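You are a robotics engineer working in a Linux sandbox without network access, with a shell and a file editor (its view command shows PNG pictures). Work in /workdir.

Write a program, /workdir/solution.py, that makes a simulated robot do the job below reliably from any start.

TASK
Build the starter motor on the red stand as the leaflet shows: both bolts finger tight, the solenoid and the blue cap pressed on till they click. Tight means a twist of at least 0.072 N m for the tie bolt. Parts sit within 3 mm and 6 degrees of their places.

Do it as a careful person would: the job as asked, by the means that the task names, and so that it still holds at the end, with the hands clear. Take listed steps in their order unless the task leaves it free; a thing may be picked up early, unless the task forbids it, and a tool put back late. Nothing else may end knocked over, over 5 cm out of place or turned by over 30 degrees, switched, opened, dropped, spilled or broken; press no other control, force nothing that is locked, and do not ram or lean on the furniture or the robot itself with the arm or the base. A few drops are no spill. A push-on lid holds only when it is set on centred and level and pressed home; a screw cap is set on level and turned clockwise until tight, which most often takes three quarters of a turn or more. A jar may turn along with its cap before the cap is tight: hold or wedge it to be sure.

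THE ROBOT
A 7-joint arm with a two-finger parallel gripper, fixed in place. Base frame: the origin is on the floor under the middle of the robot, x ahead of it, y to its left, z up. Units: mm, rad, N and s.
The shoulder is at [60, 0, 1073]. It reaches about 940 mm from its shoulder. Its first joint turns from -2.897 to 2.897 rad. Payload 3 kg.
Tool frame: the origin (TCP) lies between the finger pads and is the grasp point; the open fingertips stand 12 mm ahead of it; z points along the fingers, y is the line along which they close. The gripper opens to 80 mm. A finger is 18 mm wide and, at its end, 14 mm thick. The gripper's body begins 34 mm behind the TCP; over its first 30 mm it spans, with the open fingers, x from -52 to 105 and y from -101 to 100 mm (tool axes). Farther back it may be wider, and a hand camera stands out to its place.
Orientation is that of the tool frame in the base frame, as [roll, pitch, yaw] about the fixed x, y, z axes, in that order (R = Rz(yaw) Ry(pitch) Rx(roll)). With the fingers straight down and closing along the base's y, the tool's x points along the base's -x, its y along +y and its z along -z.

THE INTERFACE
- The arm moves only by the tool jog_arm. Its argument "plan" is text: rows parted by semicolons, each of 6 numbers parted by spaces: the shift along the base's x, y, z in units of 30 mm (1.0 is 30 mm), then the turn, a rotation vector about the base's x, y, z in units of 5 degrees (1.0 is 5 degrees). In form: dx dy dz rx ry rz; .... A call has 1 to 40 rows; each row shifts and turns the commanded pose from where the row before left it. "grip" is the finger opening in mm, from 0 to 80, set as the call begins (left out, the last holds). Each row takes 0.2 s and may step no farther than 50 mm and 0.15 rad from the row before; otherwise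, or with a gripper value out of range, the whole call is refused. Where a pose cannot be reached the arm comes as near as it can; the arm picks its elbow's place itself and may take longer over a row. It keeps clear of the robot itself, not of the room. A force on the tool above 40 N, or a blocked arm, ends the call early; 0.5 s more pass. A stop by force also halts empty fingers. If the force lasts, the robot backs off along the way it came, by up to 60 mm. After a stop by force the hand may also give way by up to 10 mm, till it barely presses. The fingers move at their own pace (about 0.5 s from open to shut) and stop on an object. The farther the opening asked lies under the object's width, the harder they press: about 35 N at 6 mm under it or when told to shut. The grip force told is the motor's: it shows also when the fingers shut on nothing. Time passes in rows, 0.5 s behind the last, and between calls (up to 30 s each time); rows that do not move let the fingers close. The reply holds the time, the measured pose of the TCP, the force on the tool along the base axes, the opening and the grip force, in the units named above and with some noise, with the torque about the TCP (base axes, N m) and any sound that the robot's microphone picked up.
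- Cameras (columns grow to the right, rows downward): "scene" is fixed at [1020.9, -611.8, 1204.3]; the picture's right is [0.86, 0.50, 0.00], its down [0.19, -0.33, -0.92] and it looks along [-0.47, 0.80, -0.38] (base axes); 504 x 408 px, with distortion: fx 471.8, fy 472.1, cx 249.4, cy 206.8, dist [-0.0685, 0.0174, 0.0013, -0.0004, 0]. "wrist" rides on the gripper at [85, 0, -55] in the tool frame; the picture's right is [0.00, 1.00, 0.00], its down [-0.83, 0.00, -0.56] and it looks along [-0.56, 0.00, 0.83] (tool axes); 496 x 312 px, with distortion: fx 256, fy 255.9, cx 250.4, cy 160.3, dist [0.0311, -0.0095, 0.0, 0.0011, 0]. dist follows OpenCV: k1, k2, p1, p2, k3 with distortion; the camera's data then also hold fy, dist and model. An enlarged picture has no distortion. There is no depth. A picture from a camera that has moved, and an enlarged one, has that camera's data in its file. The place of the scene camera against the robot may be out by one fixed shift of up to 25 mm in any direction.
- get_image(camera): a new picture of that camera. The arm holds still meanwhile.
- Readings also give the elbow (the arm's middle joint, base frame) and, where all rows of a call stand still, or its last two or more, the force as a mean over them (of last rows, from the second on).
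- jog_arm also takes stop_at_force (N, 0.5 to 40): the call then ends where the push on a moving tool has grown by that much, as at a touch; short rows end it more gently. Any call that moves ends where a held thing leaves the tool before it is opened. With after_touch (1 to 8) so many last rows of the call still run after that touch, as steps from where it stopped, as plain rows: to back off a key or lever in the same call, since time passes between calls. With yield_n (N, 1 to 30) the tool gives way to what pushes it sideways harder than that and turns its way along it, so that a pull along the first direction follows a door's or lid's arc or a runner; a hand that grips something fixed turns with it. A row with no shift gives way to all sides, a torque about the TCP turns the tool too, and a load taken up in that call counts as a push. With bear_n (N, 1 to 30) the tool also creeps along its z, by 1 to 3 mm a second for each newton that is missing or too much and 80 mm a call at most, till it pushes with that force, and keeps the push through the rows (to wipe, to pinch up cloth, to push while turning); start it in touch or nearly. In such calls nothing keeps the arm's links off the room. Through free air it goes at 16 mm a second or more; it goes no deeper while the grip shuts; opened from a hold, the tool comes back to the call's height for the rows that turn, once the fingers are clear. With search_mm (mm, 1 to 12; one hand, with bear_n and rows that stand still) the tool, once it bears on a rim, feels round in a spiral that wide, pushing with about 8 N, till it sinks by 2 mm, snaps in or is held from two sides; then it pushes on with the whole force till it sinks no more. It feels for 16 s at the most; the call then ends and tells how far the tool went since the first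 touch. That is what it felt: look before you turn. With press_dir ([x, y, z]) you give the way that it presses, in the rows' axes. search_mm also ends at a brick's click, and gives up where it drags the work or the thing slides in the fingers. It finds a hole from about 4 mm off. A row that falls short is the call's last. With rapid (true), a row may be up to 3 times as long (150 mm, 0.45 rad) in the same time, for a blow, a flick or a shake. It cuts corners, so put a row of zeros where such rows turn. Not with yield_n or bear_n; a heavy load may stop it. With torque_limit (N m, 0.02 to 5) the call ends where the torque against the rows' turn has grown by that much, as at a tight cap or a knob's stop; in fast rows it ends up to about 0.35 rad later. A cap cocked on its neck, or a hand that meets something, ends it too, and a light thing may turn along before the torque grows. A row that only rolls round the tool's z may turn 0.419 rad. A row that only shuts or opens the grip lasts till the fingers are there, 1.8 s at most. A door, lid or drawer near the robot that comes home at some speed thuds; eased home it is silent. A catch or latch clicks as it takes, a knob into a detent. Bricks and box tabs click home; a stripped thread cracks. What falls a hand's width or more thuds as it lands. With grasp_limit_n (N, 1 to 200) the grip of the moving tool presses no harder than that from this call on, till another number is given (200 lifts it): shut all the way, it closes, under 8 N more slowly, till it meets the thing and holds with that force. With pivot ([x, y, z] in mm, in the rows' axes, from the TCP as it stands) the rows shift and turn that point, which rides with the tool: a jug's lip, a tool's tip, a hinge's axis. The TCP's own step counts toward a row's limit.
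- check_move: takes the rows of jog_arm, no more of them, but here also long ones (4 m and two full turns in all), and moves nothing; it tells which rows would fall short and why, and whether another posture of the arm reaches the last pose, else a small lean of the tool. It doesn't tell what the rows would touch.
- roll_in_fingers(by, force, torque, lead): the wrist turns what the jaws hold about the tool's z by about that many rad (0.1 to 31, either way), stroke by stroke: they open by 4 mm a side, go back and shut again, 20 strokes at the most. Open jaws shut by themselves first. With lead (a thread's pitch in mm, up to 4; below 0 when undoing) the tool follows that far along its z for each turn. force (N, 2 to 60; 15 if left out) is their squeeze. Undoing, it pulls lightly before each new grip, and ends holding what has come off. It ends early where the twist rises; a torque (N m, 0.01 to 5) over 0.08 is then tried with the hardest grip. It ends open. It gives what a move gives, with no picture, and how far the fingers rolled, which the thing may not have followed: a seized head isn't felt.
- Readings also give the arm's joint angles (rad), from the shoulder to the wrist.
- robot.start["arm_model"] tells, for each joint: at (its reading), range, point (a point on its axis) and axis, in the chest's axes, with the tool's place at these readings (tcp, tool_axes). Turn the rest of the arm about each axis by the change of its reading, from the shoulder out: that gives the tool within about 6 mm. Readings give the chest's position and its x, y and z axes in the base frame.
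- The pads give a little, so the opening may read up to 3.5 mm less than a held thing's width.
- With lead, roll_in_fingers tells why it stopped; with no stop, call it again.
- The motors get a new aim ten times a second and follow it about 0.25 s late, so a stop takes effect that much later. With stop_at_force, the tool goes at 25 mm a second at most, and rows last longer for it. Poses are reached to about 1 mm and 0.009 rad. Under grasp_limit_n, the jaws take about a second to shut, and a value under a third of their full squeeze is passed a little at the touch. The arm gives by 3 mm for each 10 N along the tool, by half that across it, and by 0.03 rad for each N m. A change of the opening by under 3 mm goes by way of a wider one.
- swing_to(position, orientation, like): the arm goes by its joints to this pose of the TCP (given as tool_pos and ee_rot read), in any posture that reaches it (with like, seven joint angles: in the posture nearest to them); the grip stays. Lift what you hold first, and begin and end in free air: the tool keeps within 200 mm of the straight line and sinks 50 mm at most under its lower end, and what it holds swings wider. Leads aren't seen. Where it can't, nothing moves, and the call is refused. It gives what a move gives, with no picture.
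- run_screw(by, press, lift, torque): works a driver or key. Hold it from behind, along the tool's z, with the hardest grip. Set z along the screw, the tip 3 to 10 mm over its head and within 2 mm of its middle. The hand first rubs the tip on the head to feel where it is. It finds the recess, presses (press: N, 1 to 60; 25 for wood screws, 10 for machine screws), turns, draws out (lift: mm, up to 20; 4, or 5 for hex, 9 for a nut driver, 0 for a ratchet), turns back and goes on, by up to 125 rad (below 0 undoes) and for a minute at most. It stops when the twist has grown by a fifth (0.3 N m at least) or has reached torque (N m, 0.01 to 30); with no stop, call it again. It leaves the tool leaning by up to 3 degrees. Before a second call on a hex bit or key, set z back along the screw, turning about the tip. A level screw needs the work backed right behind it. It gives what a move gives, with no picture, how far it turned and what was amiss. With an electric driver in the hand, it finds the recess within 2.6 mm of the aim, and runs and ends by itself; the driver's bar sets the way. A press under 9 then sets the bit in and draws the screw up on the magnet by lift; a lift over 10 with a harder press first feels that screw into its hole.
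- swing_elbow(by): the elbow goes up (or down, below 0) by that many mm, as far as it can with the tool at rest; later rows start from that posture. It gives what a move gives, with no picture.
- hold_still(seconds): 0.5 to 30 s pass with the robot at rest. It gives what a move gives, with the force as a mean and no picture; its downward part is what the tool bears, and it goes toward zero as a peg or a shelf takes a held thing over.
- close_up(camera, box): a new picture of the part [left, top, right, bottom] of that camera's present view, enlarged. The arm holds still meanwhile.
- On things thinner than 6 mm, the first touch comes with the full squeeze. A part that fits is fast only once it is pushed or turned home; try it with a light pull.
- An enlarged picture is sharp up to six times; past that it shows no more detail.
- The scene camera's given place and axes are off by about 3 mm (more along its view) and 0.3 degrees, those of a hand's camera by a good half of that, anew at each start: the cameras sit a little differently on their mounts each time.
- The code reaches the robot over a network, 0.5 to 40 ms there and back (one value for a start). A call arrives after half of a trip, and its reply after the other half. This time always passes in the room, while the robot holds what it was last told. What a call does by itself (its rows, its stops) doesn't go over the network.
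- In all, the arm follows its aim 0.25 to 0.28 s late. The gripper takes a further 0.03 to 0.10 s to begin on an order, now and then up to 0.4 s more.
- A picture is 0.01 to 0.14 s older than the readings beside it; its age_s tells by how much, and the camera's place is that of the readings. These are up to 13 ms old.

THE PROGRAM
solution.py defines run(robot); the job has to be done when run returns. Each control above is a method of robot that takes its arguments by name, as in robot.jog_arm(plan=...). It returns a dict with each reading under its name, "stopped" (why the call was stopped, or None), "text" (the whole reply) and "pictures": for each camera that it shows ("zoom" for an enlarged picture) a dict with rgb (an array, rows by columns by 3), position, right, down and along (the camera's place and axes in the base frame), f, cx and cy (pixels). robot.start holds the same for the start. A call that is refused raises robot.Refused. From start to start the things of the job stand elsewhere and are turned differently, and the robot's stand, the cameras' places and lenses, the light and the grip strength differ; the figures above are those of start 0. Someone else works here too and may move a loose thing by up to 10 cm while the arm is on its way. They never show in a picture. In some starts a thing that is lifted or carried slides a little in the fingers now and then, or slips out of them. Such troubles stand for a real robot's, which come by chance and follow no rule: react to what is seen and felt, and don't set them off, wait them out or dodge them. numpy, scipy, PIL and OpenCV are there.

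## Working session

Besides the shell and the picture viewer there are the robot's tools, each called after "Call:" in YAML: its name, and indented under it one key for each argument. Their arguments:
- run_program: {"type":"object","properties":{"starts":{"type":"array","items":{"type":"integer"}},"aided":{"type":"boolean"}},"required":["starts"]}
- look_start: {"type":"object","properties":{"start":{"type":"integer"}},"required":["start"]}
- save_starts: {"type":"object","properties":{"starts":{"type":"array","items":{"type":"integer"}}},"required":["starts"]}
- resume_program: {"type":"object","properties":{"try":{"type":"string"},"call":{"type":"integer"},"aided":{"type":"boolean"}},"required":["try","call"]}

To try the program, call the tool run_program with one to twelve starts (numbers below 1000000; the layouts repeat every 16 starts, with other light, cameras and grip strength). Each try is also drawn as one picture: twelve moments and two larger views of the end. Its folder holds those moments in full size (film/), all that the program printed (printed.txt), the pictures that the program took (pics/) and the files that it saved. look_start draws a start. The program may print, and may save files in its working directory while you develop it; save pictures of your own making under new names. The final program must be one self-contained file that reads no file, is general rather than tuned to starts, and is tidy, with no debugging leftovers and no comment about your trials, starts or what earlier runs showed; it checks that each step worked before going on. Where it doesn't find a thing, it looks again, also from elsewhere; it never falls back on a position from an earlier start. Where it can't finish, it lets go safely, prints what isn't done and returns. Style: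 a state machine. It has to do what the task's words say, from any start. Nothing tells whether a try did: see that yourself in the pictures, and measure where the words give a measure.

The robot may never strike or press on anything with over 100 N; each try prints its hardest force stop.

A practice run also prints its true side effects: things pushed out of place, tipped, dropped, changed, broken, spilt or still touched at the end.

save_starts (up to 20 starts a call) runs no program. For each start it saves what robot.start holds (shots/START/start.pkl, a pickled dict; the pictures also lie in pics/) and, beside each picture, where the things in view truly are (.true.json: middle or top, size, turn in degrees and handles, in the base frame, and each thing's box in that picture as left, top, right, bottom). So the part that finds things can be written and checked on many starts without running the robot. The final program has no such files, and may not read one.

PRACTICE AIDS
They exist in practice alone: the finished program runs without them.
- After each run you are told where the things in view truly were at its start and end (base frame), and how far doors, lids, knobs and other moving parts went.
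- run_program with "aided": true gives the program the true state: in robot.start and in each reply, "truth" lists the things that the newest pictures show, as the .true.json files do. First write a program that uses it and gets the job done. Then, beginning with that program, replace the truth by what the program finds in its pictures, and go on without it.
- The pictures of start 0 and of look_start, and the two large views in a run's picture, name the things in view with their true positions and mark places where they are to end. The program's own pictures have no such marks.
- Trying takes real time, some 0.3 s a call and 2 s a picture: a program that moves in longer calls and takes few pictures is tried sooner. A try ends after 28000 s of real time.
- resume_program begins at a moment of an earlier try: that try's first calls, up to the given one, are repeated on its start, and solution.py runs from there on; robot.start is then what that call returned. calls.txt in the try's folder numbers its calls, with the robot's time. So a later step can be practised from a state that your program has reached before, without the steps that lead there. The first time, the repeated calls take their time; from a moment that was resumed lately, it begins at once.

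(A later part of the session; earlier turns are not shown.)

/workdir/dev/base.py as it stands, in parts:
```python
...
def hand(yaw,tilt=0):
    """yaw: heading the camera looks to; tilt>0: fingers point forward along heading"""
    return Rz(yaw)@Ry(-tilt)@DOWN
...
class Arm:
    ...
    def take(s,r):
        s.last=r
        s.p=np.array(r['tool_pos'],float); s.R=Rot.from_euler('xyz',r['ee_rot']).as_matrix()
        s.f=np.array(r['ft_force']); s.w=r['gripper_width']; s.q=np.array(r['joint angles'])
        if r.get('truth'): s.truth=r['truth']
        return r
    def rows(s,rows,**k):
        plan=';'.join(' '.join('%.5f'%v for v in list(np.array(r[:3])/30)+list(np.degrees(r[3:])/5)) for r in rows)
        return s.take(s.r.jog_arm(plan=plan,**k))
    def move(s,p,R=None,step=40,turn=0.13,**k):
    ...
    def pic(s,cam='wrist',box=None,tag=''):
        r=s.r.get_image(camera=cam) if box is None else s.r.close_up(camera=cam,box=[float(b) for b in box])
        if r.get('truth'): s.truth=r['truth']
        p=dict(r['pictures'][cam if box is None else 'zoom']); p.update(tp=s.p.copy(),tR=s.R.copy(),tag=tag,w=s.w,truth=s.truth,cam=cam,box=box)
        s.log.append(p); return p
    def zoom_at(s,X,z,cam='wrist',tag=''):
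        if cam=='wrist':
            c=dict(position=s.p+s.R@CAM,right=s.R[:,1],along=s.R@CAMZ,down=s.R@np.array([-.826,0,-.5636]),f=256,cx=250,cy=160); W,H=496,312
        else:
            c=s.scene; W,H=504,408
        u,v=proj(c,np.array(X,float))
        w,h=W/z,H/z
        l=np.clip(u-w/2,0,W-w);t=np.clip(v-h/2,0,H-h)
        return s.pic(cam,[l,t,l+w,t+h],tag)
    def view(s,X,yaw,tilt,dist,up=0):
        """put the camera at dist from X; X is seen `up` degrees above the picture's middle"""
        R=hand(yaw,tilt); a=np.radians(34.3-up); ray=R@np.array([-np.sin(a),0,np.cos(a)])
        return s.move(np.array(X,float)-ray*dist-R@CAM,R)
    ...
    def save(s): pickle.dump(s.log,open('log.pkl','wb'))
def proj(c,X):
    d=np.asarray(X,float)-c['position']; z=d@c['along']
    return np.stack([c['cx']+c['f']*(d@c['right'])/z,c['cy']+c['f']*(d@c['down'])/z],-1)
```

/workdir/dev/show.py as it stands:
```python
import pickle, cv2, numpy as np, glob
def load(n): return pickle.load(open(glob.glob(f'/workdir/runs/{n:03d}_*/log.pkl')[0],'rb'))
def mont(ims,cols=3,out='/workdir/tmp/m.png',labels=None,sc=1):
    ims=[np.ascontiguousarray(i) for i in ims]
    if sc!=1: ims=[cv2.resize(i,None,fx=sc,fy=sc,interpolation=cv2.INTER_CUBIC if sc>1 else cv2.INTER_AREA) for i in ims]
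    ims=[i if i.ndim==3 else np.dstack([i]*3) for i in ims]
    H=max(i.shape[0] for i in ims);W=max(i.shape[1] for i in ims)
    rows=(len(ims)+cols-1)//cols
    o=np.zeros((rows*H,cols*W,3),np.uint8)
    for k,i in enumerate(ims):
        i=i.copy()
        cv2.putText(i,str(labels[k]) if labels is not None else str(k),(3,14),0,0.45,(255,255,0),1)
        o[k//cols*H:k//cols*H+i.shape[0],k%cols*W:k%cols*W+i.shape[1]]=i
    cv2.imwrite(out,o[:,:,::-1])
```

View /workdir/tmp/m.png

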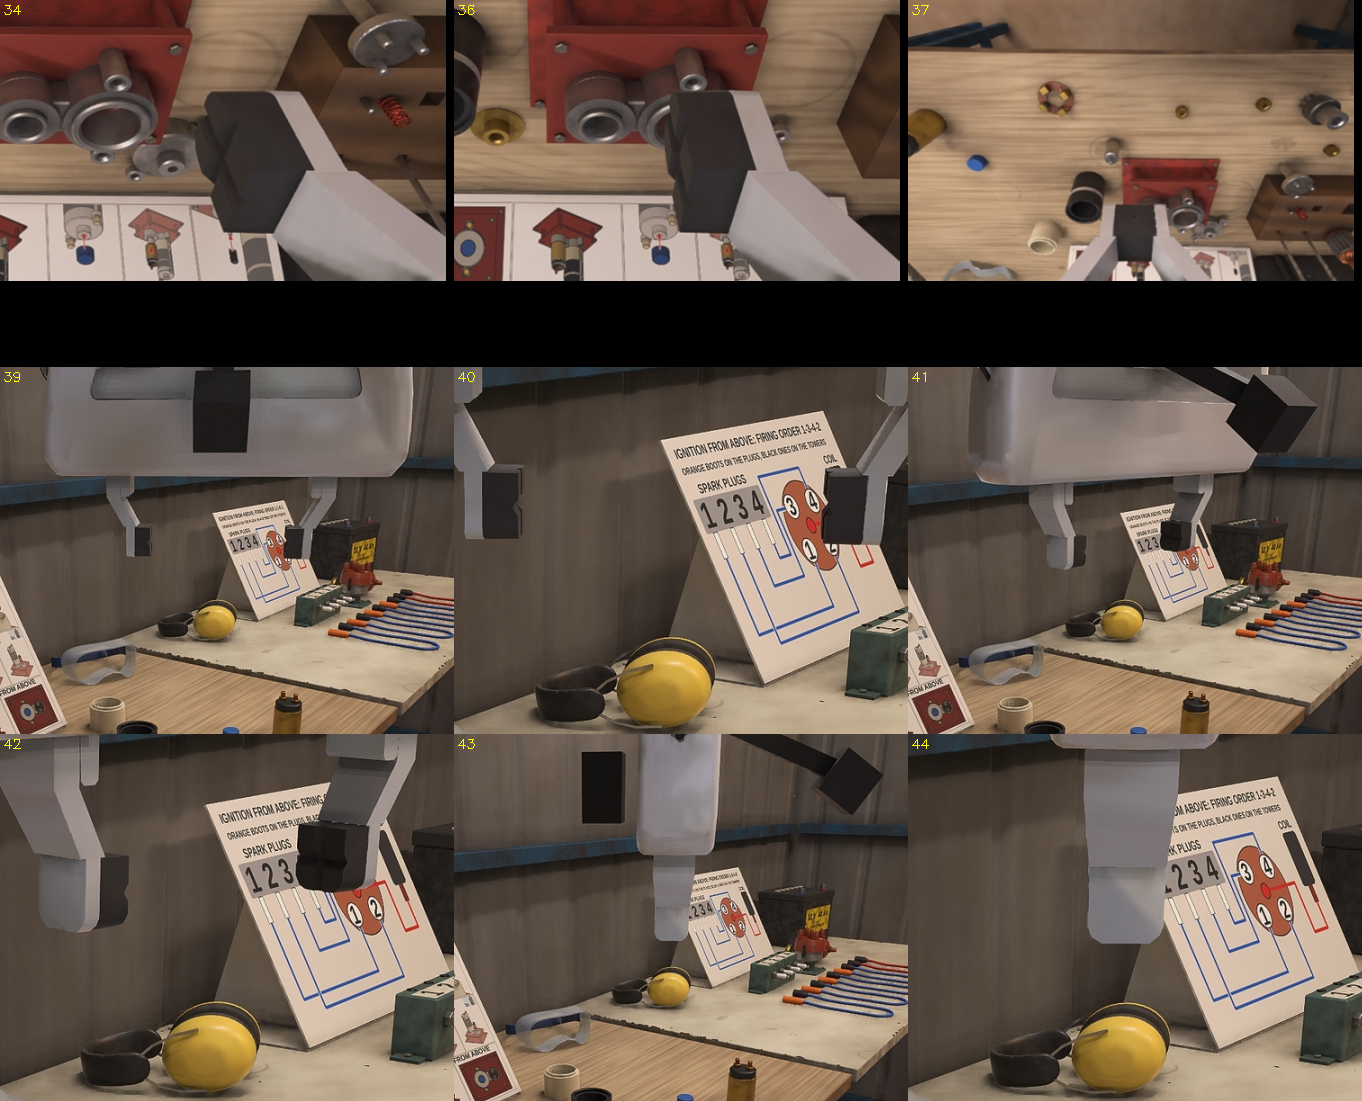

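```bash
cd /workdir; cat dev/base.py - > solution.py <<'E'
def run(robot):
    a=Arm(robot); a.scene=robot.start['pictures']['scene']
    a.move([560,60,1130],hand(0,-25)); a.pic()
    T=[t for t in a.truth if t['name']!='planet gear']+[a.T('planet gear',1)]
    if not any(t['name']=='dust cap' for t in T): T.append(dict(name='dust cap',centre=[621,-270,747],size=[27,27,14]))
    if not any(t['name']=='bearing disc' for t in T): T.append(dict(name='bearing disc',centre=[777,-50,746],size=[47,47,13]))
    H=np.array([685,65,800.])
    for yaw,tilt,d,up in ((-90,0,200,8),(-45,0,260,18),(0,0,200,8),(0,25,300,5),(45,-20,200,8),(90,0,200,8),(135,-10,260,18),(180,-10,200,8),(90,20,300,5),(0,-30,220,2)):
        a.view(H,yaw,tilt,d,up); a.zoom_at(H,d/85,tag='housing')
    for t in T:
        c=np.array(t['centre']); size=np.hypot(max(t['size'][:2]),t['size'][2])
        if t['name']=='tie bolt': c[2]=880; size=40
        for yaw,tilt,d,up in ((-60,10,290,8),(60,10,290,8)):
            a.view(c,yaw,tilt,d,up)
            a.zoom_at(c,min(6,312/256*d/size*0.9),tag=t['name'])
    a.move([680,60,1020],hand(0,25)); a.pic(tag='leaf')
    for v in (20,80,140):
        for u in (80,165,250,335): a.pic(box=[u,v,u+99,v+62],tag='leaf')
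    for p,y in (([600,60,950],0),([685,65,900],30),([685,65,870],30),([500,-200,900],-30)):
        R=hand(y)
        for i in range(5):
            a.move(p,R); print(i,np.round(a.p-p,2),np.round(Rot.from_matrix(a.R@R.T).as_rotvec()*1000,1),a.f)
        a.take(robot.hold_still(seconds=1)); print('h',np.round(a.p-p,2),np.round(Rot.from_matrix(a.R@R.T).as_rotvec()*1000,1),a.f)
        a.rows([np.zeros(6)]*2); print('z',np.round(a.p-p,2),np.round(Rot.from_matrix(a.R@R.T).as_rotvec()*1000,1),a.f)
    for i in range(8):
        a.rows([[0.2*(1 if i<4 else -1),0,0,0,0,0]]); print('s',np.round(a.p-p,2),np.round(Rot.from_matrix(a.R@R.T).as_rotvec()*1000,1))
    for y in (30,120):
        a.move([380,213,1040],hand(y,0))
        a.zoom_at(a.p+[0,0,60],2.5,'scene','hand')
    a.save()
E
```

```text
(no output)
```

Call:
run_program:
  starts: [1]
  aided: true

```text
start 1: the program ran to its end; ended at 192 s after 136 calls; force stops 0; side effects: none; picture: runs/006_start1/film.png
truly, at the start (base frame, mm): pinion drive middle [506.0, 253.0, 770.0], turned 87.0 degrees; planet carrier middle [625.0, 257.0, 772.0], turned 17.0 degrees; planet gear middle [590.0, 323.0, 746.0], turned -98.0 degrees; planet gear middle [521.0, 71.0, 746.0], turned 21.0 degrees; planet gear middle [508.0, 187.0, 746.0], turned -126.0 degrees; ring gear middle [815.0, -189.0, 762.0], turned -11.0 degrees; bearing disc middle [777.0, -50.0, 746.0], turned 155.0 degrees; rewound armature middle [744.0, 370.0, 822.0], turned -90.0 degrees; field yoke middle [674.0, -83.0, 774.0], turned -163.0 degrees; brush ring middle [502.0, -115.0, 748.0], turned 74.0 degrees; rear bracket middle [794.0, 160.0, 754.0], turned -131.0 degrees; solenoid core middle [581.0, -35.0, 768.0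], turned -176.0 degrees; return spring middle [679.0, 278.0, 802.0], turned -103.0 degrees; tie bolt middle [746.0, 314.0, 818.0], turned -90.0 degrees; tie bolt middle [746.0, 266.0, 818.0], turned -90.0 degrees; solenoid can middle [543.0, -314.0, 781.0], turned 89.0 degrees
truly, at the end (base frame, mm): pinion drive middle [506.0, 253.0, 770.0], turned 87.0 degrees; planet carrier middle [625.0, 257.0, 772.0], turned 17.0 degrees; planet gear middle [590.0, 323.0, 746.0], turned -98.0 degrees; planet gear middle [521.0, 71.0, 746.0], turned 21.0 degrees; planet gear middle [508.0, 187.0, 746.0], turned -126.0 degrees; ring gear middle [815.0, -189.0, 762.0], turned -11.0 degrees; rewound armature middle [744.0, 370.0, 822.0], turned -90.0 degrees; field yoke middle [674.0, -83.0, 774.0], turned -163.0 degrees; brush ring middle [502.0, -115.0, 748.0], turned 74.0 degrees; rear bracket middle [794.0, 160.0, 754.0], turned -131.0 degrees; solenoid core middle [581.0, -35.0, 768.0], turned -176.0 degrees; return spring middle [679.0, 278.0, 802.0], turned -103.0 degrees; tie bolt middle [746.0, 314.0, 818.0], turned -90.0 degrees; tie bolt middle [746.0, 266.0, 818.0], turned -90.0 degrees; solenoid can middle [543.0, -314.0, 781.0], turned 89.0 degrees; dust cap middle [621.0, -270.0, 747.0], turned -143.0 degrees
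0 [-1.  -0.8 -0.7] [ 8.6 -0.  -1.6] [-0.8 -0.3  0.1]
1 [0.  0.  0.7] [ 0.6 -4.   6.6] [-0.2  0.2 -0.4]
2 [ 0.3 -0.1 -0.7] [-3.6  4.  -1.6] [ 0.9 -0.3  0.3]
3 [-0.1 -0.2  0.5] [-0.6 -4.  -1.6] [ 0.4 -0.9  0.3]
4 [ 0.  -0.1  0.3] [ 1.6 -4.  -1.6] [-0.9  0.2 -0.9]
h [ 0.  -0.1  0.3] [ 1.6 -4.  -1.6] [ 0.1 -1.2 -0.4]
z [ 0.  -0.1  0.3] [ 1.6 -4.  -1.6] [0.6 0.1 0.2]
0 [ 0.2  0.7 -0.1] [2.3 7.1 9. ] [1.5 0.4 1.4]
1 [-0.4 -0.2 -0.2] [-4.6  0.8 -4. ] [ 0.5 -0.7 -0.1]
2 [ 0.2  0.2 -0.3] [-4.6  0.8 -4. ] [0.6 0.  0.8]
3 [ 0.1 -1.2  0. ] [ 9.1 -0.5 -3. ] [-0.1  0.7 -0.9]
4 [0.2 0.6 0.8] [-5.1  1.7  6. ] [ 0.1 -0.1 -0.3]
h [0.  0.6 0.8] [-5.1  1.7  6. ] [-0.6  0.1 -0.6]
z [0.  0.6 0.8] [-5.1  1.7  6. ] [0.5 0.1 1.1]
0 [-0.5  0.2 -0.1] [ 2.1 -6.9 -4. ] [ 0.6 -0.1 -0.2]
1 [-0.3  0.1  0. ] [-4.6  0.8 -3. ] [ 0.1  0.2 -0.2]
2 [ 0.5 -0.6  0. ] [3.3 5.4 5. ] [ 0.1  0.2 -0.7]
3 [-0.1  0.1  0.1] [ 0.4 -7.9 -3. ] [ 0.8 -0.1 -0.2]
4 [-0.3  0.2 -0.2] [3.3 5.4 5. ] [ 0.5 -0.3  0.7]
h [-0.1  0.2  0. ] [3.3 5.4 5. ] [ 0.5  0.  -0.5]
z [-0.1  0.2  0. ] [3.3 5.4 5. ] [ 0.2  0.  -0.3]
0 [ 0.7 -0.5 -0.2] [-2.1  3.5 -5. ] [ 0.4 -0.8 -0.5]
1 [ 0.6  0.4 -0.2] [ 0.4 -0.2  4. ] [-0.3  0.1 -0.4]
2 [-0.5 -0.5 -0.2] [ 0.4 -0.2  2. ] [-0.2  0.5  0.1]
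3 [ 0.3  0.2 -0.4] [ 0.4 -0.2  2. ] [-0.1 -1.  -0.5]
4 [0.3 0.  0.8] [ 0.5 -0.3 -7. ] [-0.8 -1.1 -0.1]
h [0.4 0.  0.8] [ 0.5 -0.3 -7. ] [ 0.   0.5 -0.4]
z [0.4 0.  0.8] [ 0.5 -0.3 -7. ] [-0.6  0.6 -0.9]
s [0.4 0.  0.8] [ 0.5 -0.3 -7. ]
s [0.4 0.  0.8] [ 0.5 -0.3 -7. ]
s [0.4 0.  0.8] [ 0.5 -0.3 -7. ]
s [0.4 0.  0.8] [ 0.5 -0.3 -7. ]
s [0.4 0.  0.8] [ 0.5 -0.3 -7. ]
s [0.4 0.  0.8] [ 0.5 -0.3 -7. ]
s [0.4 0.  0.8] [ 0.5 -0.3 -7. ]
s [0.4 0.  0.8] [ 0.5 -0.3 -7. ]
```

```bash
cd /workdir; cat dev/base.py - > solution.py <<'E'
def run(robot):
    a=Arm(robot)
    np.set_printoptions(suppress=True,linewidth=200)
    p=np.array([600,60,1000.]);R=hand(20)
    a.move(p,R)
    def test(name,row,n=12,k=1,alt=False,**kw):
        P=[a.p];W=[a.R]
        for i in range(n):
            a.rows([np.array(row,float)*(-1 if alt and i%2 else 1)]*k,**kw); P.append(a.p); W.append(a.R)
        sg=np.array([(-1 if alt and i%2 else 1) for i in range(n)])[:,None]
        d=np.diff(P,axis=0)-sg*np.array(row[:3])*k
        w=np.array([Rot.from_matrix(W[i+1]@W[i].T).as_rotvec() for i in range(n)])-sg*np.array(row[3:])*k
        print(name,'rms',np.sqrt((d**2).mean(0)).round(2),'sum',d.sum(0).round(1),'rot rms',(1000*np.sqrt((w**2).mean(0))).round(1),'sum',(1000*w.sum(0)).round(0),'x',d[:6,0].round(1))
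        a.move(p,R)
    for s in (0.25,0.35,0.6,1,2,5): test(f'x{s}',[s,0,0,0,0,0])
    test('z20',[0,0,20,0,0,0],alt=True)
    test('z2x10',[0,0,2,0,0,0],k=10,alt=True)
    test('z2x10 stop',[0,0,2,0,0,0],k=10,alt=True,stop_at_force=5)
    test('x.5 stop',[.5,0,0,0,0,0],stop_at_force=5)
    test('x.2 stop',[.2,0,0,0,0,0],stop_at_force=5)
    test('x.1*5',[.1,0,0,0,0,0],k=5)
    test('x2 yield',[2,0,0,0,0,0],yield_n=5)
    test('x2 tq',[2,0,0,0,0,0],torque_limit=1)
    for s in (0.002,0.005,0.01,0.03): test(f'rx{s}',[0,0,0,s,0,0],alt=True)
    for s in (0.002,0.005): test(f'z+rx{s}',[0,0,3,s,0,0],alt=True)
E
cd dev;  python3 -c "
from show import *
L=load(6)
I=[i for i,p in enumerate(L) if p['tag']=='leaf']
mont([L[i]['rgb'][::-1,::-1] for i in I],5,labels=I,sc=0.5)
print([(i,p['tag']) for i,p in enumerate(L)])
"
```

```text
[(0, ''), (1, 'housing'), (2, 'housing'), (3, 'housing'), (4, 'housing'), (5, 'housing'), (6, 'housing'), (7, 'housing'), (8, 'housing'), (9, 'housing'), (10, 'housing'), (11, 'pinion drive'), (12, 'pinion drive'), (13, 'planet carrier'), (14, 'planet carrier'), (15, 'ring gear'), (16, 'ring gear'), (17, 'bearing disc'), (18, 'bearing disc'), (19, 'rewound armature'), (20, 'rewound armature'), (21, 'field yoke'), (22, 'field yoke'), (23, 'brush ring'), (24, 'brush ring'), (25, 'rear bracket'), (26, 'rear bracket'), (27, 'solenoid core'), (28, 'solenoid core'), (29, 'return spring'), (30, 'return spring'), (31, 'tie bolt'), (32, 'tie bolt'), (33, 'tie bolt'), (34, 'tie bolt'), (35, 'solenoid can'), (36, 'solenoid can'), (37, 'planet gear'), (38, 'planet gear'), (39, 'dust cap'), (40, 'dust cap'), (41, 'leaf'), (42, 'leaf'), (43, 'leaf'), (44, 'leaf'), (45, 'leaf'), (46, 'leaf'), (47, 'leaf'), (48, 'leaf'), (49, 'leaf'), (50, 'leaf'), (51, 'leaf'), (52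, 'leaf'), (53, 'leaf'), (54, 'hand'), (55, 'hand')]
```

Call:
run_program:
  starts: [1]
  aided: true

```text
start 1: the program ran to its end; ended at 253 s after 261 calls; force stops 0; side effects: none; picture: runs/007_start1/film.png
truly, at the start (base frame, mm): pinion drive middle [506.0, 253.0, 770.0], turned 87.0 degrees; planet carrier middle [625.0, 257.0, 772.0], turned 17.0 degrees; planet gear middle [590.0, 323.0, 746.0], turned -98.0 degrees; planet gear middle [521.0, 71.0, 746.0], turned 21.0 degrees; planet gear middle [508.0, 187.0, 746.0], turned -126.0 degrees; ring gear middle [815.0, -189.0, 762.0], turned -11.0 degrees; bearing disc middle [777.0, -50.0, 746.0], turned 155.0 degrees; rewound armature middle [744.0, 370.0, 822.0], turned -90.0 degrees; field yoke middle [674.0, -83.0, 774.0], turned -163.0 degrees; brush ring middle [502.0, -115.0, 748.0], turned 74.0 degrees; rear bracket middle [794.0, 160.0, 754.0], turned -131.0 degrees; solenoid core middle [581.0, -35.0, 768.0], turned -176.0 degrees; return spring middle [679.0, 278.0, 802.0], turned -103.0 degrees; tie bolt middle [746.0, 314.0, 818.0], turned -90.0 degrees; tie bolt middle [746.0, 266.0, 818.0], turned -90.0 degrees; solenoid can middle [543.0, -314.0, 781.0], turned 89.0 degrees
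truly, at the end (base frame, mm): pinion drive middle [506.0, 253.0, 770.0], turned 87.0 degrees; planet carrier middle [625.0, 257.0, 772.0], turned 17.0 degrees; planet gear middle [590.0, 323.0, 746.0], turned -98.0 degrees; planet gear middle [521.0, 71.0, 746.0], turned 21.0 degrees; planet gear middle [508.0, 187.0, 746.0], turned -126.0 degrees; ring gear middle [815.0, -189.0, 762.0], turned -11.0 degrees; bearing disc middle [777.0, -50.0, 746.0], turned 155.0 degrees; rewound armature middle [744.0, 370.0, 822.0], turned -90.0 degrees; field yoke middle [674.0, -83.0, 774.0], turned -163.0 degrees; brush ring middle [502.0, -115.0, 748.0], turned 74.0 degrees; rear bracket middle [794.0, 160.0, 754.0], turned -131.0 degrees; solenoid core middle [581.0, -35.0, 768.0], turned -176.0 degrees; return spring middle [679.0, 278.0, 802.0], turned -103.0 degrees; tie bolt middle [746.0, 314.0, 818.0], turned -90.0 degrees; tie bolt middle [746.0, 266.0, 818.0], turned -90.0 degrees; solenoid can middle [543.0, -314.0, 781.0], turned 89.0 degrees
x0.25 rms [0.48 0.21 0.09] sum [-0.8  0.   0. ] rot rms [0.6 0.2 1.1] sum [ 0.  0. -2.] x [-0.4 -0.2 -0.2 -0.2 -0.2  0.5]
x0.35 rms [0.48 0.33 0.18] sum [0.2 0.7 0.2] rot rms [0.6 0.6 1.8] sum [-1. -0.  1.] x [ 0.5 -0.5 -0.2 -0.4  1.2 -0.5]
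x0.6 rms [0.68 0.23 0.41] sum [-0.6 -0.2 -0.3] rot rms [0.6 0.7 1.3] sum [0. 2. 1.] x [-0.5  0.9 -0.7 -0.6  0.6 -0.5]
x1 rms [0.52 0.49 0.23] sum [ 0.4  0.4 -0.1] rot rms [0.  0.  1.4] sum [0. 0. 0.] x [ 0.7  0.5 -0.3  0.4 -1.   0.3]
x2 rms [0.24 0.32 0.61] sum [ 0.1 -0.4 -1. ] rot rms [0.2 0.5 0.6] sum [-1.  2.  2.] x [-0.3  0.4 -0.4 -0.1  0.   0.1]
x5 rms [0.36 0.37 0.42] sum [-0.1  0.   0.6] rot rms [0.2 0.5 0. ] sum [-1.  2. -0.] x [-0.2  0.2 -0.6  0.5  0.1  0.2]
z20 rms [0.41 0.39 0.74] sum [ 0.3 -0.5  0.2] rot rms [0.4 1.2 0. ] sum [-1.  2.  0.] x [-0.6  0.5 -0.3  0.8  0.   0.1]
z2x10 rms [0.19 0.22 0.5 ] sum [ 0.  -0.4 -0.3] rot rms [0.4 1.1 0. ] sum [0. 0. 0.] x [-0.1  0.   0.   0.3 -0.2  0.2]
z2x10 stop rms [0.35 0.43 0.56] sum [-0.5 -0.5  0.1] rot rms [0. 0. 0.] sum [0. 0. 0.] x [-0.1  0.1 -0.3  0.4 -0.6  0.3]
x.5 stop rms [0.56 0.46 0.41] sum [-0.6  0.4 -0.5] rot rms [0.3 0.7 0. ] sum [ 1.  3. -0.] x [ 0.1 -0.5 -0.4  1.1 -0.7  0.8]
x.2 stop rms [0.33 0.23 0.09] sum [-0.7 -0.1  0.2] rot rms [0. 0. 0.] sum [0. 0. 0.] x [-0.  -0.3 -0.2 -0.2  0.3 -0.2]
x.1*5 rms [0.57 0.43 0.12] sum [0.  0.9 0. ] rot rms [0. 0. 0.] sum [0. 0. 0.] x [-0.4  0.2 -0.5  0.9 -0.6 -0.5]
x2 yield rms [0.33 0.35 0.38] sum [-0.5  0.3  1. ] rot rms [0. 0. 0.] sum [0. 0. 0.] x [-0.5 -0.2  0.6  0.1 -0.3  0.3]
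x2 tq rms [0.39 0.48 0.36] sum [ 0.8 -0.5  1.2] rot rms [0.2 0.5 0. ] sum [-1.  2.  0.] x [ 0.   0.1  0.8 -0.5  0.2 -0.5]
rx0.002 rms [0.09 0.03 0.14] sum [ 0.3 -0.1  0.5] rot rms [1.9 0.7 0. ] sum [ 1.  3. -0.] x [0.3 0.  0.  0.  0.  0. ]
rx0.005 rms [0.03 0.03 0.  ] sum [0.1 0.1 0. ] rot rms [5. 0. 0.] sum [0. 0. 0.] x [0.1 0.  0.  0.  0.  0. ]
rx0.01 rms [0.25 0.25 0.24] sum [ 0.4 -0.2 -0.9] rot rms [2.3 4.9 0.4] sum [ 0. -0.  0.] x [ 0.2  0.   0.2 -0.3  0.3 -0.3]
rx0.03 rms [0.28 0.32 0.37] sum [-0.3 -0.1  0.6] rot rms [5.3 2.9 0.8] sum [1. 4. 2.] x [-0.4  0.1 -0.3  0.2 -0.4  0.3]
z+rx0.002 rms [0.22 0.26 0.44] sum [-0.6  0.9 -0.3] rot rms [1.5 1.6 0. ] sum [-1.  2.  0.] x [-0.1  0.  -0.2  0.1 -0.1  0.1]
z+rx0.005 rms [0.16 0.2  0.35] sum [ 0.3  0.  -0.3] rot rms [5. 0. 0.] sum [0. 0. 0.] x [-0.1  0.2 -0.1 -0.1  0.1 -0.1]
```

View /workdir/tmp/m.png

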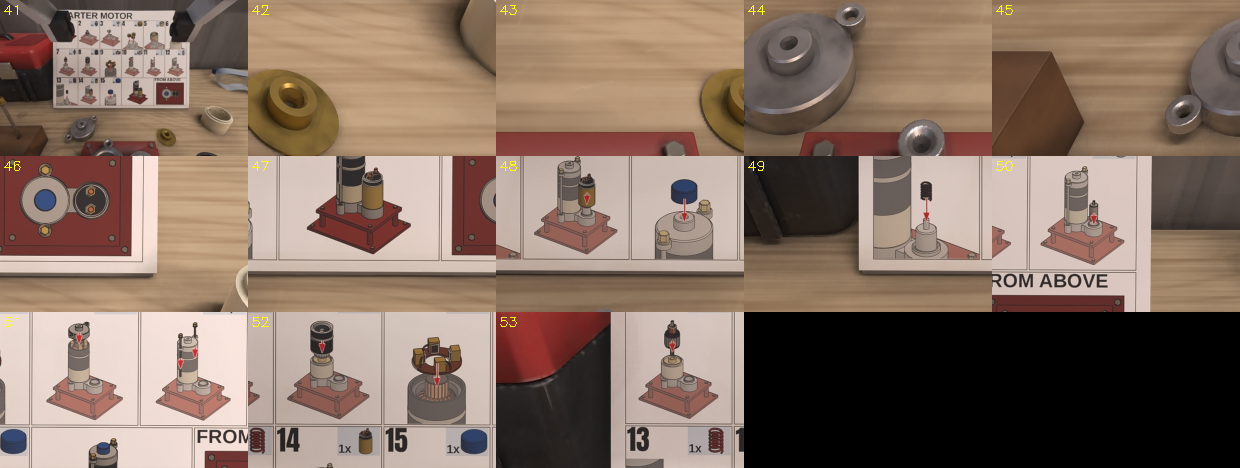

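```bash
cd /workdir/dev; cat > rect.py <<'E'
from show import *
from base import proj
def rect(c,ctr,z,half,res=0.2):
    xs=np.arange(-half,half,res)
    X=np.stack(np.broadcast_arrays(ctr[0]-xs[:,None],ctr[1]-xs[None,:],z),-1)
    uv=proj(c,X).astype(np.float32)
    im=cv2.remap(c['rgb'],uv[...,0],uv[...,1],cv2.INTER_LINEAR)
    for k in range(-int(half//10)*10,int(half),10):
        i=int(round((k+half)/res)); im[i,::4]=(0,255,0) if k else (0,255,255); im[::4,i]=(0,255,0) if k else (0,255,255)
    return im
if __name__=='__main__':
    L=load(6)
    mont([rect(L[i],(685,65),808,80,0.31) for i in (10,1,6)]+[L[54]['rgb'],L[55]['rgb'],L[4]['rgb'][::-1,::-1]],3)
E
python3 rect.py
```

```text
(no output)
```

View /workdir/tmp/m.png

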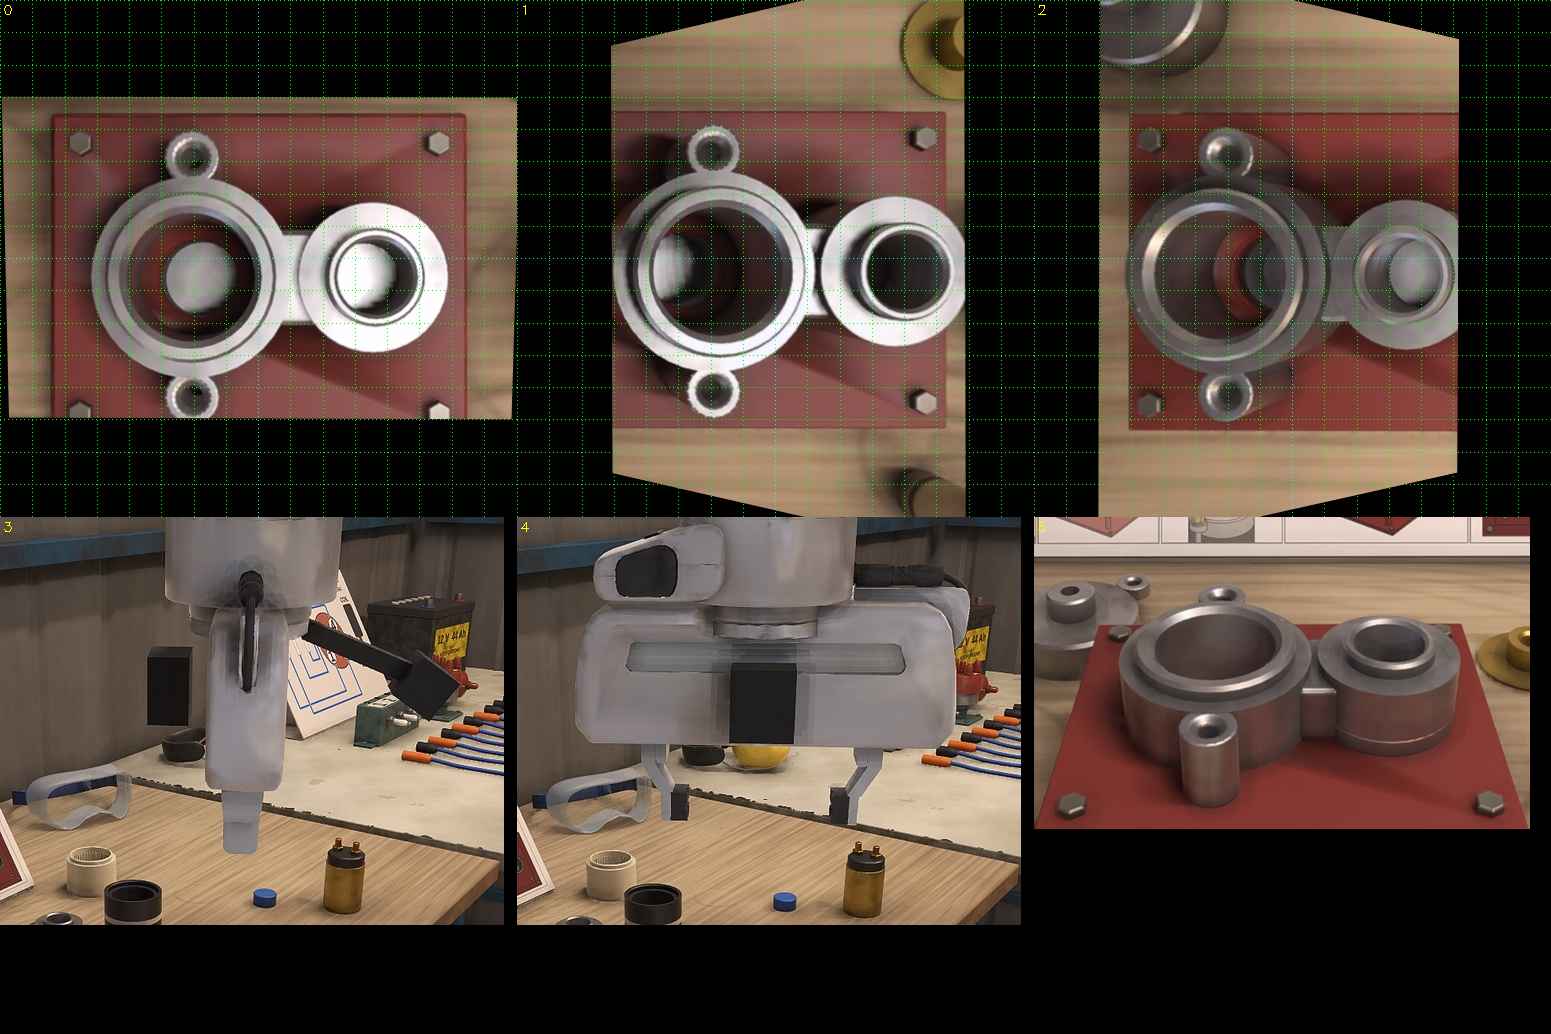

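```bash
mkdir -p /workdir/src; cd /workdir/src; cat > a_geometry.py <<'E'
"""Builds the starter motor on the red stand, as a state machine.

The parts are known by their shapes. Their outlines are fitted to the edges in the hand
camera's pictures: on the bench, in the fingers and once more on the motor.
Units are mm, N and s; angles are in degrees unless a name or comment says rad.
A pose is a 4 x 4 matrix in the base frame.
"""
import itertools
from dataclasses import dataclass, field
from functools import cached_property

import cv2
import numpy as np
from scipy.spatial.transform import Rotation


# ---------------------------------------------------------------------------- geometry

def shift(x=0.0, y=0.0, z=0.0):
    pose = np.eye(4)
    pose[:3, 3] = x, y, z
    return pose


def turn(axis, degrees):
    pose = np.eye(4)
    pose[:3, :3] = Rotation.from_euler(axis, degrees, degrees=True).as_matrix()
    return pose


def twist(six):
    """The pose given by a shift and a rotation vector (rad)."""
    pose = shift(*six[:3])
    pose[:3, :3] = Rotation.from_rotvec(six[3:]).as_matrix()
    return pose


inv = np.linalg.inv
norm = np.linalg.norm


def apply(pose, points):
    return np.asarray(points, float) @ pose[:3, :3].T + pose[:3, 3]


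def yaw_of(pose):
    return np.degrees(np.arctan2(pose[1, 0], pose[0, 0]))


def lean_of(pose):
    return np.degrees(np.arccos(np.clip(pose[2, 2], -1, 1)))


def wrap(degrees, period=360):
    return (degrees + period / 2) % period - period / 2


def rotation_between(start, end):
    return Rotation.from_matrix(end[:3, :3] @ start[:3, :3].T).as_rotvec()


def line_points(start, end, gap):
    """Points along a line, each followed by the line's direction."""
    start, end = np.asarray(start, float), np.asarray(end, float)
    length = norm(end - start)
    count = max(1, round(length / gap))
    points = start + (end - start) * ((np.arange(count) + 0.5) / count)[:, None]
    return np.hstack([points, np.tile((end - start) / length, (count, 1))])


class Lathe:
    """A solid of revolution about an upright axis, given by its (radius, height) section."""
    CELL = 0.1

    def __init__(self, *section, at=(0, 0)):
        self.section, self.at = np.array(section, float), np.array(at, float)
        self.radius, self.top = self.section.max(0)
        self.foot = self.section[:, 1].min()

    @cached_property
    def filled(self):
        corners = np.round((self.section - (0, self.foot)) / self.CELL).astype(np.int32) + (0, 1)
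        cells = np.zeros(corners.max(0)[::-1] + 2, np.uint8)
        return cv2.erode(cv2.fillPoly(cells, [corners], 1), np.ones((3, 3))) > 0

    def contains(self, points):
        rows = (points[..., 2] - self.foot) / self.CELL + 1.5
        columns = np.hypot(points[..., 0] - self.at[0], points[..., 1] - self.at[1]) / self.CELL
        height, width = self.filled.shape
        return self.filled[np.clip(rows, 0, height - 1).astype(int),
                           np.minimum(columns + 0.5, width - 1).astype(int)]

    def edges(self, eye, gap):
        found = []
        bearing = np.arctan2(*(eye[:2] - self.at)[::-1])
        distance = norm(eye[:2] - self.at)
        for (r, z), (next_r, next_z) in zip(self.section, np.roll(self.section, -1, 0)):
            if r == 0:
                continue
            a = np.linspace(0, 2 * np.pi, max(16, round(2 * np.pi * r / gap)), endpoint=False)
            cos, sin, zero = np.cos(a), np.sin(a), 0 * a
            found.append(np.c_[r * cos, r * sin, z + zero, -sin, cos, zero])
            if r == next_r and distance > r:
                for side in (-1, 1):
                    a = bearing + side * np.arccos(r / distance)
                    x, y = r * np.cos(a), r * np.sin(a)
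                    found.append(line_points((x, y, z), (x, y, next_z), gap))
        return np.vstack(found) + (*self.at, 0, 0, 0, 0)


class Prism:
    """An upright solid on a convex polygon whose corners run anticlockwise."""

    def __init__(self, corners, foot, top):
        self.corners, self.foot, self.top = np.array(corners, float), foot, top
        sides = np.roll(self.corners, -1, 0) - self.corners
        self.normals = sides[:, ::-1] * (1, -1) / norm(sides, axis=1)[:, None]
        self.offsets = (self.normals * self.corners).sum(1)

    def contains(self, points):
        return self.distance(points) < -0.1

    def distance(self, points):
        beside = (points[..., :2] @ self.normals.T - self.offsets).max(-1)
        return np.maximum(beside, np.maximum(self.foot - points[..., 2], points[..., 2] - self.top))

    def edges(self, eye, gap):
        found = []
        for a, b in zip(self.corners, np.roll(self.corners, -1, 0)):
            found += [line_points((*a, z), (*b, z), gap) for z in (self.foot, self.top)]
            found.append(line_points((*a, self.foot), (*a, self.top), gap))
        return np.vstack(found)


def box(x0, x1, y0, y1, foot, top, yaw=0):
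    corners = np.array([(x0, y0), (x1, y0), (x1, y1), (x0, y1)])
    return Prism(corners @ turn('z', yaw)[:2, :2].T, foot, top)


def hexagon(across_flats, foot, top, at=(0, 0), yaw=0):
    a = np.radians(yaw + np.arange(0, 360, 60))
    return Prism(np.c_[np.cos(a), np.sin(a)] * across_flats / np.sqrt(3) + at, foot, top)


def rod(radius, foot, top, at=(0, 0)):
    return Lathe((0, foot), (radius, foot), (radius, top), (0, top), at=at)


RAY_STEPS = np.r_[0.4, 0.8, np.arange(1.5, 30, 1.0), np.arange(30, 130, 2.5)]


def hidden(solids, points, eye):
    """Which of the points the solids hide from the eye (all in one frame)."""
    rays = (eye - points) / norm(eye - points, axis=1)[:, None]
    samples = points[:, None] + rays[:, None] * RAY_STEPS[:, None]
    result = np.zeros(len(points), bool)
    for solid in solids:
        result[~result] = solid.contains(samples[~result]).any(1)
    return result


def outline(solids, eye, gap, screens=()):
    """The points of the solids' edges that the eye sees, and the edges' directions there.

    screens lists other things that may hide them, as (solids, pose in the solids' frame).
    """
    edges = np.vstack([solid.edges(eye, gap) for solid in solids])
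    for others, pose in ((solids, np.eye(4)), *screens):
        back = inv(pose)
        edges = edges[~hidden(others, apply(back, edges[:, :3]), apply(back, eye))]
    return edges[:, :3], edges[:, 3:]


E
cat > c_vision.py <<'E'
# ---------------------------------------------------------------------------- pictures

def sample(image, pixels):
    flat = pixels.reshape(-1, 2).astype(np.float32)
    padded = np.vstack([flat, np.zeros((1024 - len(flat) % 1024, 2), np.float32)])
    values = cv2.remap(image, padded.reshape(-1, 1024, 2), None, cv2.INTER_LINEAR,
                       borderMode=cv2.BORDER_REPLICATE)
    return values.reshape(len(padded), -1)[:len(flat)].reshape(pixels.shape[:-1] + image.shape[2:])


class Picture:
    """An enlarged picture with its camera's pose; mount corrects that pose."""

    def __init__(self, data, mount=np.eye(4), screens=()):
        self.rgb, self.f = data['rgb'], data['f']
        self.middle = np.array([data['cx'], data['cy']])
        self.told = shift(*data['position'])
        axes = np.column_stack([data['right'], data['down'], data['along']])
        self.told[:3, :3] = Rotation.from_matrix(axes).as_matrix()
        self.pose = self.told @ mount
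        self.screens = list(screens)

    @property
    def eye(self):
        return self.pose[:3, 3]

    def pixels(self, in_camera):
        return self.middle + self.f * in_camera[..., :2] / np.maximum(in_camera[..., 2:], 1)

    def project(self, points):
        return self.pixels(apply(inv(self.pose), points))

    def on_level(self, pixels, z):
        """Where the pixels' rays meet the level plane at height z."""
        flat = (np.asarray(pixels, float) - self.middle) / self.f
        rays = flat @ self.pose[:3, :2].T + self.pose[:3, 2]
        return self.eye + rays * (z - self.eye[2]) / np.minimum(rays[..., 2:], -0.05)

    def holds(self, pixels, margin=3):
        limit = np.array(self.rgb.shape[1::-1]) - 1 - margin
        return ((pixels > margin) & (pixels < limit)).all(-1)

    def scale_at(self, points):
        """Pixels per mm."""
        return self.f / np.maximum((points - self.eye) @ self.pose[:3, 2], 1)

    @cached_property
    def tones(self):
        """Logarithmic colours, in which an edge is as plain in the shade as in the light."""
        return np.log(cv2.GaussianBlur(self.rgb.astype(np.float32), (0, 0), 0.9) + 25)

    @cached_property
    def edge_field(self):
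        """Per pixel: edge strength (0 to 1) times cos and sin of twice the normal's angle."""
        gx = cv2.Sobel(self.tones, cv2.CV_32F, 1, 0, scale=1 / 8)
        gy = cv2.Sobel(self.tones, cv2.CV_32F, 0, 1, scale=1 / 8)
        doubled = np.dstack([(gx * gx - gy * gy).mean(2), (2 * gx * gy).mean(2)])
        return doubled / (norm(doubled, axis=2)[..., None] + 0.02 ** 2)

    def outline(self, solids, pose, gap):
        back = inv(pose)
        screens = [(others, back @ where) for others, where in self.screens]
        points, directions = outline(solids, apply(back, self.eye), gap, screens)
        pixels = self.project(apply(pose, points))
        along = self.project(apply(pose, points + 0.1 * directions)) - pixels
        normals = along[:, ::-1] * (1, -1) / (norm(along, axis=1)[:, None] + 1e-9)
        keep = self.holds(pixels)
        return points[keep], pixels[keep], normals[keep]

    def agreement(self, pixels, normals, blur=0):
        """How well the picture's edges run across the normals at these pixels (-1 to 1)."""
        edges = cv2.GaussianBlur(self.edge_field, (0, 0), blur) if blur else self.edge_field
        nx, ny = normals.T
        return (sample(edges, pixels) * np.c_[nx * nx - ny * ny, 2 * nx * ny]).sum(-1)

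    def nearest_edges(self, pixels, normals, reach):
        """The way along each normal to the likeliest edge (pixels), and that edge's weight."""
        steps = np.arange(-np.ceil(reach) - 2.5, np.ceil(reach) + 3)
        tones = sample(self.tones, pixels[:, None] + normals[:, None] * steps[:, None])
        slope = np.sqrt((np.diff(tones, axis=1) ** 2).mean(2))
        before, here, after = slope[:, :-2], slope[:, 1:-1], slope[:, 2:]
        offsets = steps[1:-2] + 0.5
        merit = np.sqrt(here) * ((here >= before) & (here > after)) * np.exp(-(offsets / reach) ** 2)
        best = np.arange(len(pixels)), merit.argmax(1)
        before, here, after = before[best], here[best], after[best]
        fraction = 0.5 * (after - before) / np.maximum(2 * here - before - after, 1e-6)
        weights = here ** 2 / (here ** 2 + 0.025 ** 2) * (merit[best] > 0)
        return offsets[best[1]] + np.clip(fraction, -1, 1), weights


def edge_equations(picture, solids, pose, reach, gap):
    """Normal equations for the twist of a thing, in its own frame, that lays it on the edges."""
    points, pixels, normals = picture.outline(solids, pose, gap)
    if len(points) < 10:
        return np.zeros((6, 6)), np.zeros(6)
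    scale = picture.scale_at(apply(pose, points)).mean()
    reach = max(reach * scale, 1.2)
    offsets, weights = picture.nearest_edges(pixels, normals, reach)
    weights = weights / (1 + (offsets / (0.7 * reach)) ** 2) ** 2
    nudges = np.diag([1e-2] * 3 + [1e-4] * 3)
    rates = np.column_stack([
        ((picture.project(apply(pose @ twist(nudge), points)) - pixels) * normals).sum(1) / nudge.sum()
        for nudge in nudges])
    return rates.T @ (rates * weights[:, None]) / 20, rates.T @ (offsets * weights) / 20


def fit(pictures, solids, pose, freedom, gap=0.8, reaches=(1.2, 0.8, 0.5, 0.35, 0.25, 0.25)):
    """Refines a pose. freedom: how far it may be off, as a twist in the thing's own frame."""
    stiffness = 1 / (np.array(freedom, float) ** 2 + 1e-12)
    moved = np.zeros(6)
    for reach in reaches:
        equations = [edge_equations(picture, solids, pose, reach, gap) for picture in pictures]
        step = np.linalg.solve(sum(a for a, _ in equations) + np.diag(stiffness),
                               sum(b for _, b in equations) - stiffness * moved)
        moved += step
        pose = pose @ twist(step)
    return pose


def likeness(pictures, solids, pose, gap=0.8):
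    """The share of a thing's outline that the pictures show at this pose."""
    marks = np.concatenate([p.agreement(*p.outline(solids, pose, gap)[1:]) for p in pictures])
    return marks.sum() / (len(marks) + 10)


def twist_map(pose):
    """The matrix that carries a small twist from a frame into the frame that pose is given in."""
    axes, origin = pose[:3, :3], pose[:3, 3]
    return np.block([[axes, np.cross(origin, axes.T).T], [np.zeros((3, 3)), axes]])


def fit_mount(pictures, solids, pose, reaches=(2.5, 2, 1.5, 1.2, 1, 0.8, 0.6, 0.5, 0.4, 0.3, 0.3, 0.3)):
    """Fits an upright thing together with the way in which the camera sits on the hand."""
    stiffness = 1 / np.array([20, 20, 20, 1e-6, 1e-6, 0.1, 3, 3, 3, 0.005, 0.005, 0.005]) ** 2
    moved = np.zeros(12)
    for reach in reaches:
        matrix, vector = np.diag(stiffness), -stiffness * moved
        for picture in pictures:
            a, b = edge_equations(picture, solids, pose, reach, 1.2)
            link = np.hstack([np.eye(6), -twist_map(inv(pose) @ picture.pose)])
            matrix, vector = matrix + link.T @ a @ link, vector + link.T @ b
        step = np.linalg.solve(matrix, vector)
        moved += step
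        pose = pose @ twist(step[:6])
        for picture in pictures:
            picture.pose = picture.pose @ twist(step[6:])
    return pose, inv(pictures[0].told) @ pictures[0].pose


E
cd ../dev; cat > lib.py <<'E'
import glob,sys,time
from show import *
for f in sorted(glob.glob('/workdir/src/[a-y]_*.py')): exec(compile(open(f).read(),f,'exec'))
np.set_printoptions(suppress=True,linewidth=200,precision=2)
def overlay(p,things,sc=2,flip=True,gap=0.8):
    im=cv2.resize(p.rgb,None,fx=sc,fy=sc,interpolation=cv2.INTER_CUBIC)
    for solids,pose in things:
        for u,v in p.outline(solids,pose,gap)[1]:
            x,y=int(round((u+.5)*sc-.5)),int(round((v+.5)*sc-.5)); im[y,x]=(0,255,0)
    return im[::-1,::-1] if flip else im
def six(T): return np.r_[T[:3,3],np.degrees(Rotation.from_matrix(T[:3,:3]).as_rotvec())]
E
cat > cal.py <<'E'
from lib import *
L=load(6)
P=[Picture(p) for p in L if p['tag']=='housing']
H=[Lathe((20,0),(30,0),(30,22),(26,22),(26,25),(24.5,26.5),(21.5,26.5),(20,25)),
   Lathe((11.5,0),(22.5,0),(22.5,22),(15,22),(15,26.5),(12.5,26.5),(11.5,25.5),at=(56,0))]+[Lathe((3,0),(8,0),(8,22),(3,22),at=(0,s*37)) for s in(-1,1)]+[box(-47,93,-53,53,-6,0)]
best=None
for z in (778,780,782,784,786):
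    for p in P: p.pose=p.told.copy()
    T,M=fit_mount(P,H,shift(680.5,86,z)@turn('z',-90))
    l=likeness(P,H,T); print(z,six(T),six(M),l)
    if best is None or l>best[0]: best=l,T,M
l,T,M=best
for p in P: p.pose=p.told@M
mont([overlay(P[i],[(H,T)],1.5) for i in (0,3,7,9)],2)
pickle.dump((T,M),open('cal6.pkl','wb'))
E
time python3 cal.py
```

```text
778 [680.4   85.59 779.02  -0.    -0.   -89.93] [ 0.08 -0.08  0.4  -0.03  0.   -0.17] 0.3369628033729794
780 [680.34  85.52 781.95  -0.    -0.   -89.88] [-0.71 -0.13  0.68 -0.06  0.17 -0.07] 0.39935952908439726
782 [680.45  85.52 784.13  -0.     0.   -89.97] [-0.53 -0.4  -0.28 -0.2   0.05  0.11] 0.4377265592089673
784 [680.6   85.63 785.85   0.     0.   -89.99] [ 0.28  0.49 -0.61 -0.03 -0.15 -0.  ] 0.45599752839615565
786 [680.43  85.38 788.23  -0.    -0.   -89.84] [-0.18  0.22  0.85 -0.01 -0.05 -0.08] 0.5504705637089969
real	0m26.213s
user	0m23.741s
sys	0m2.529s
```

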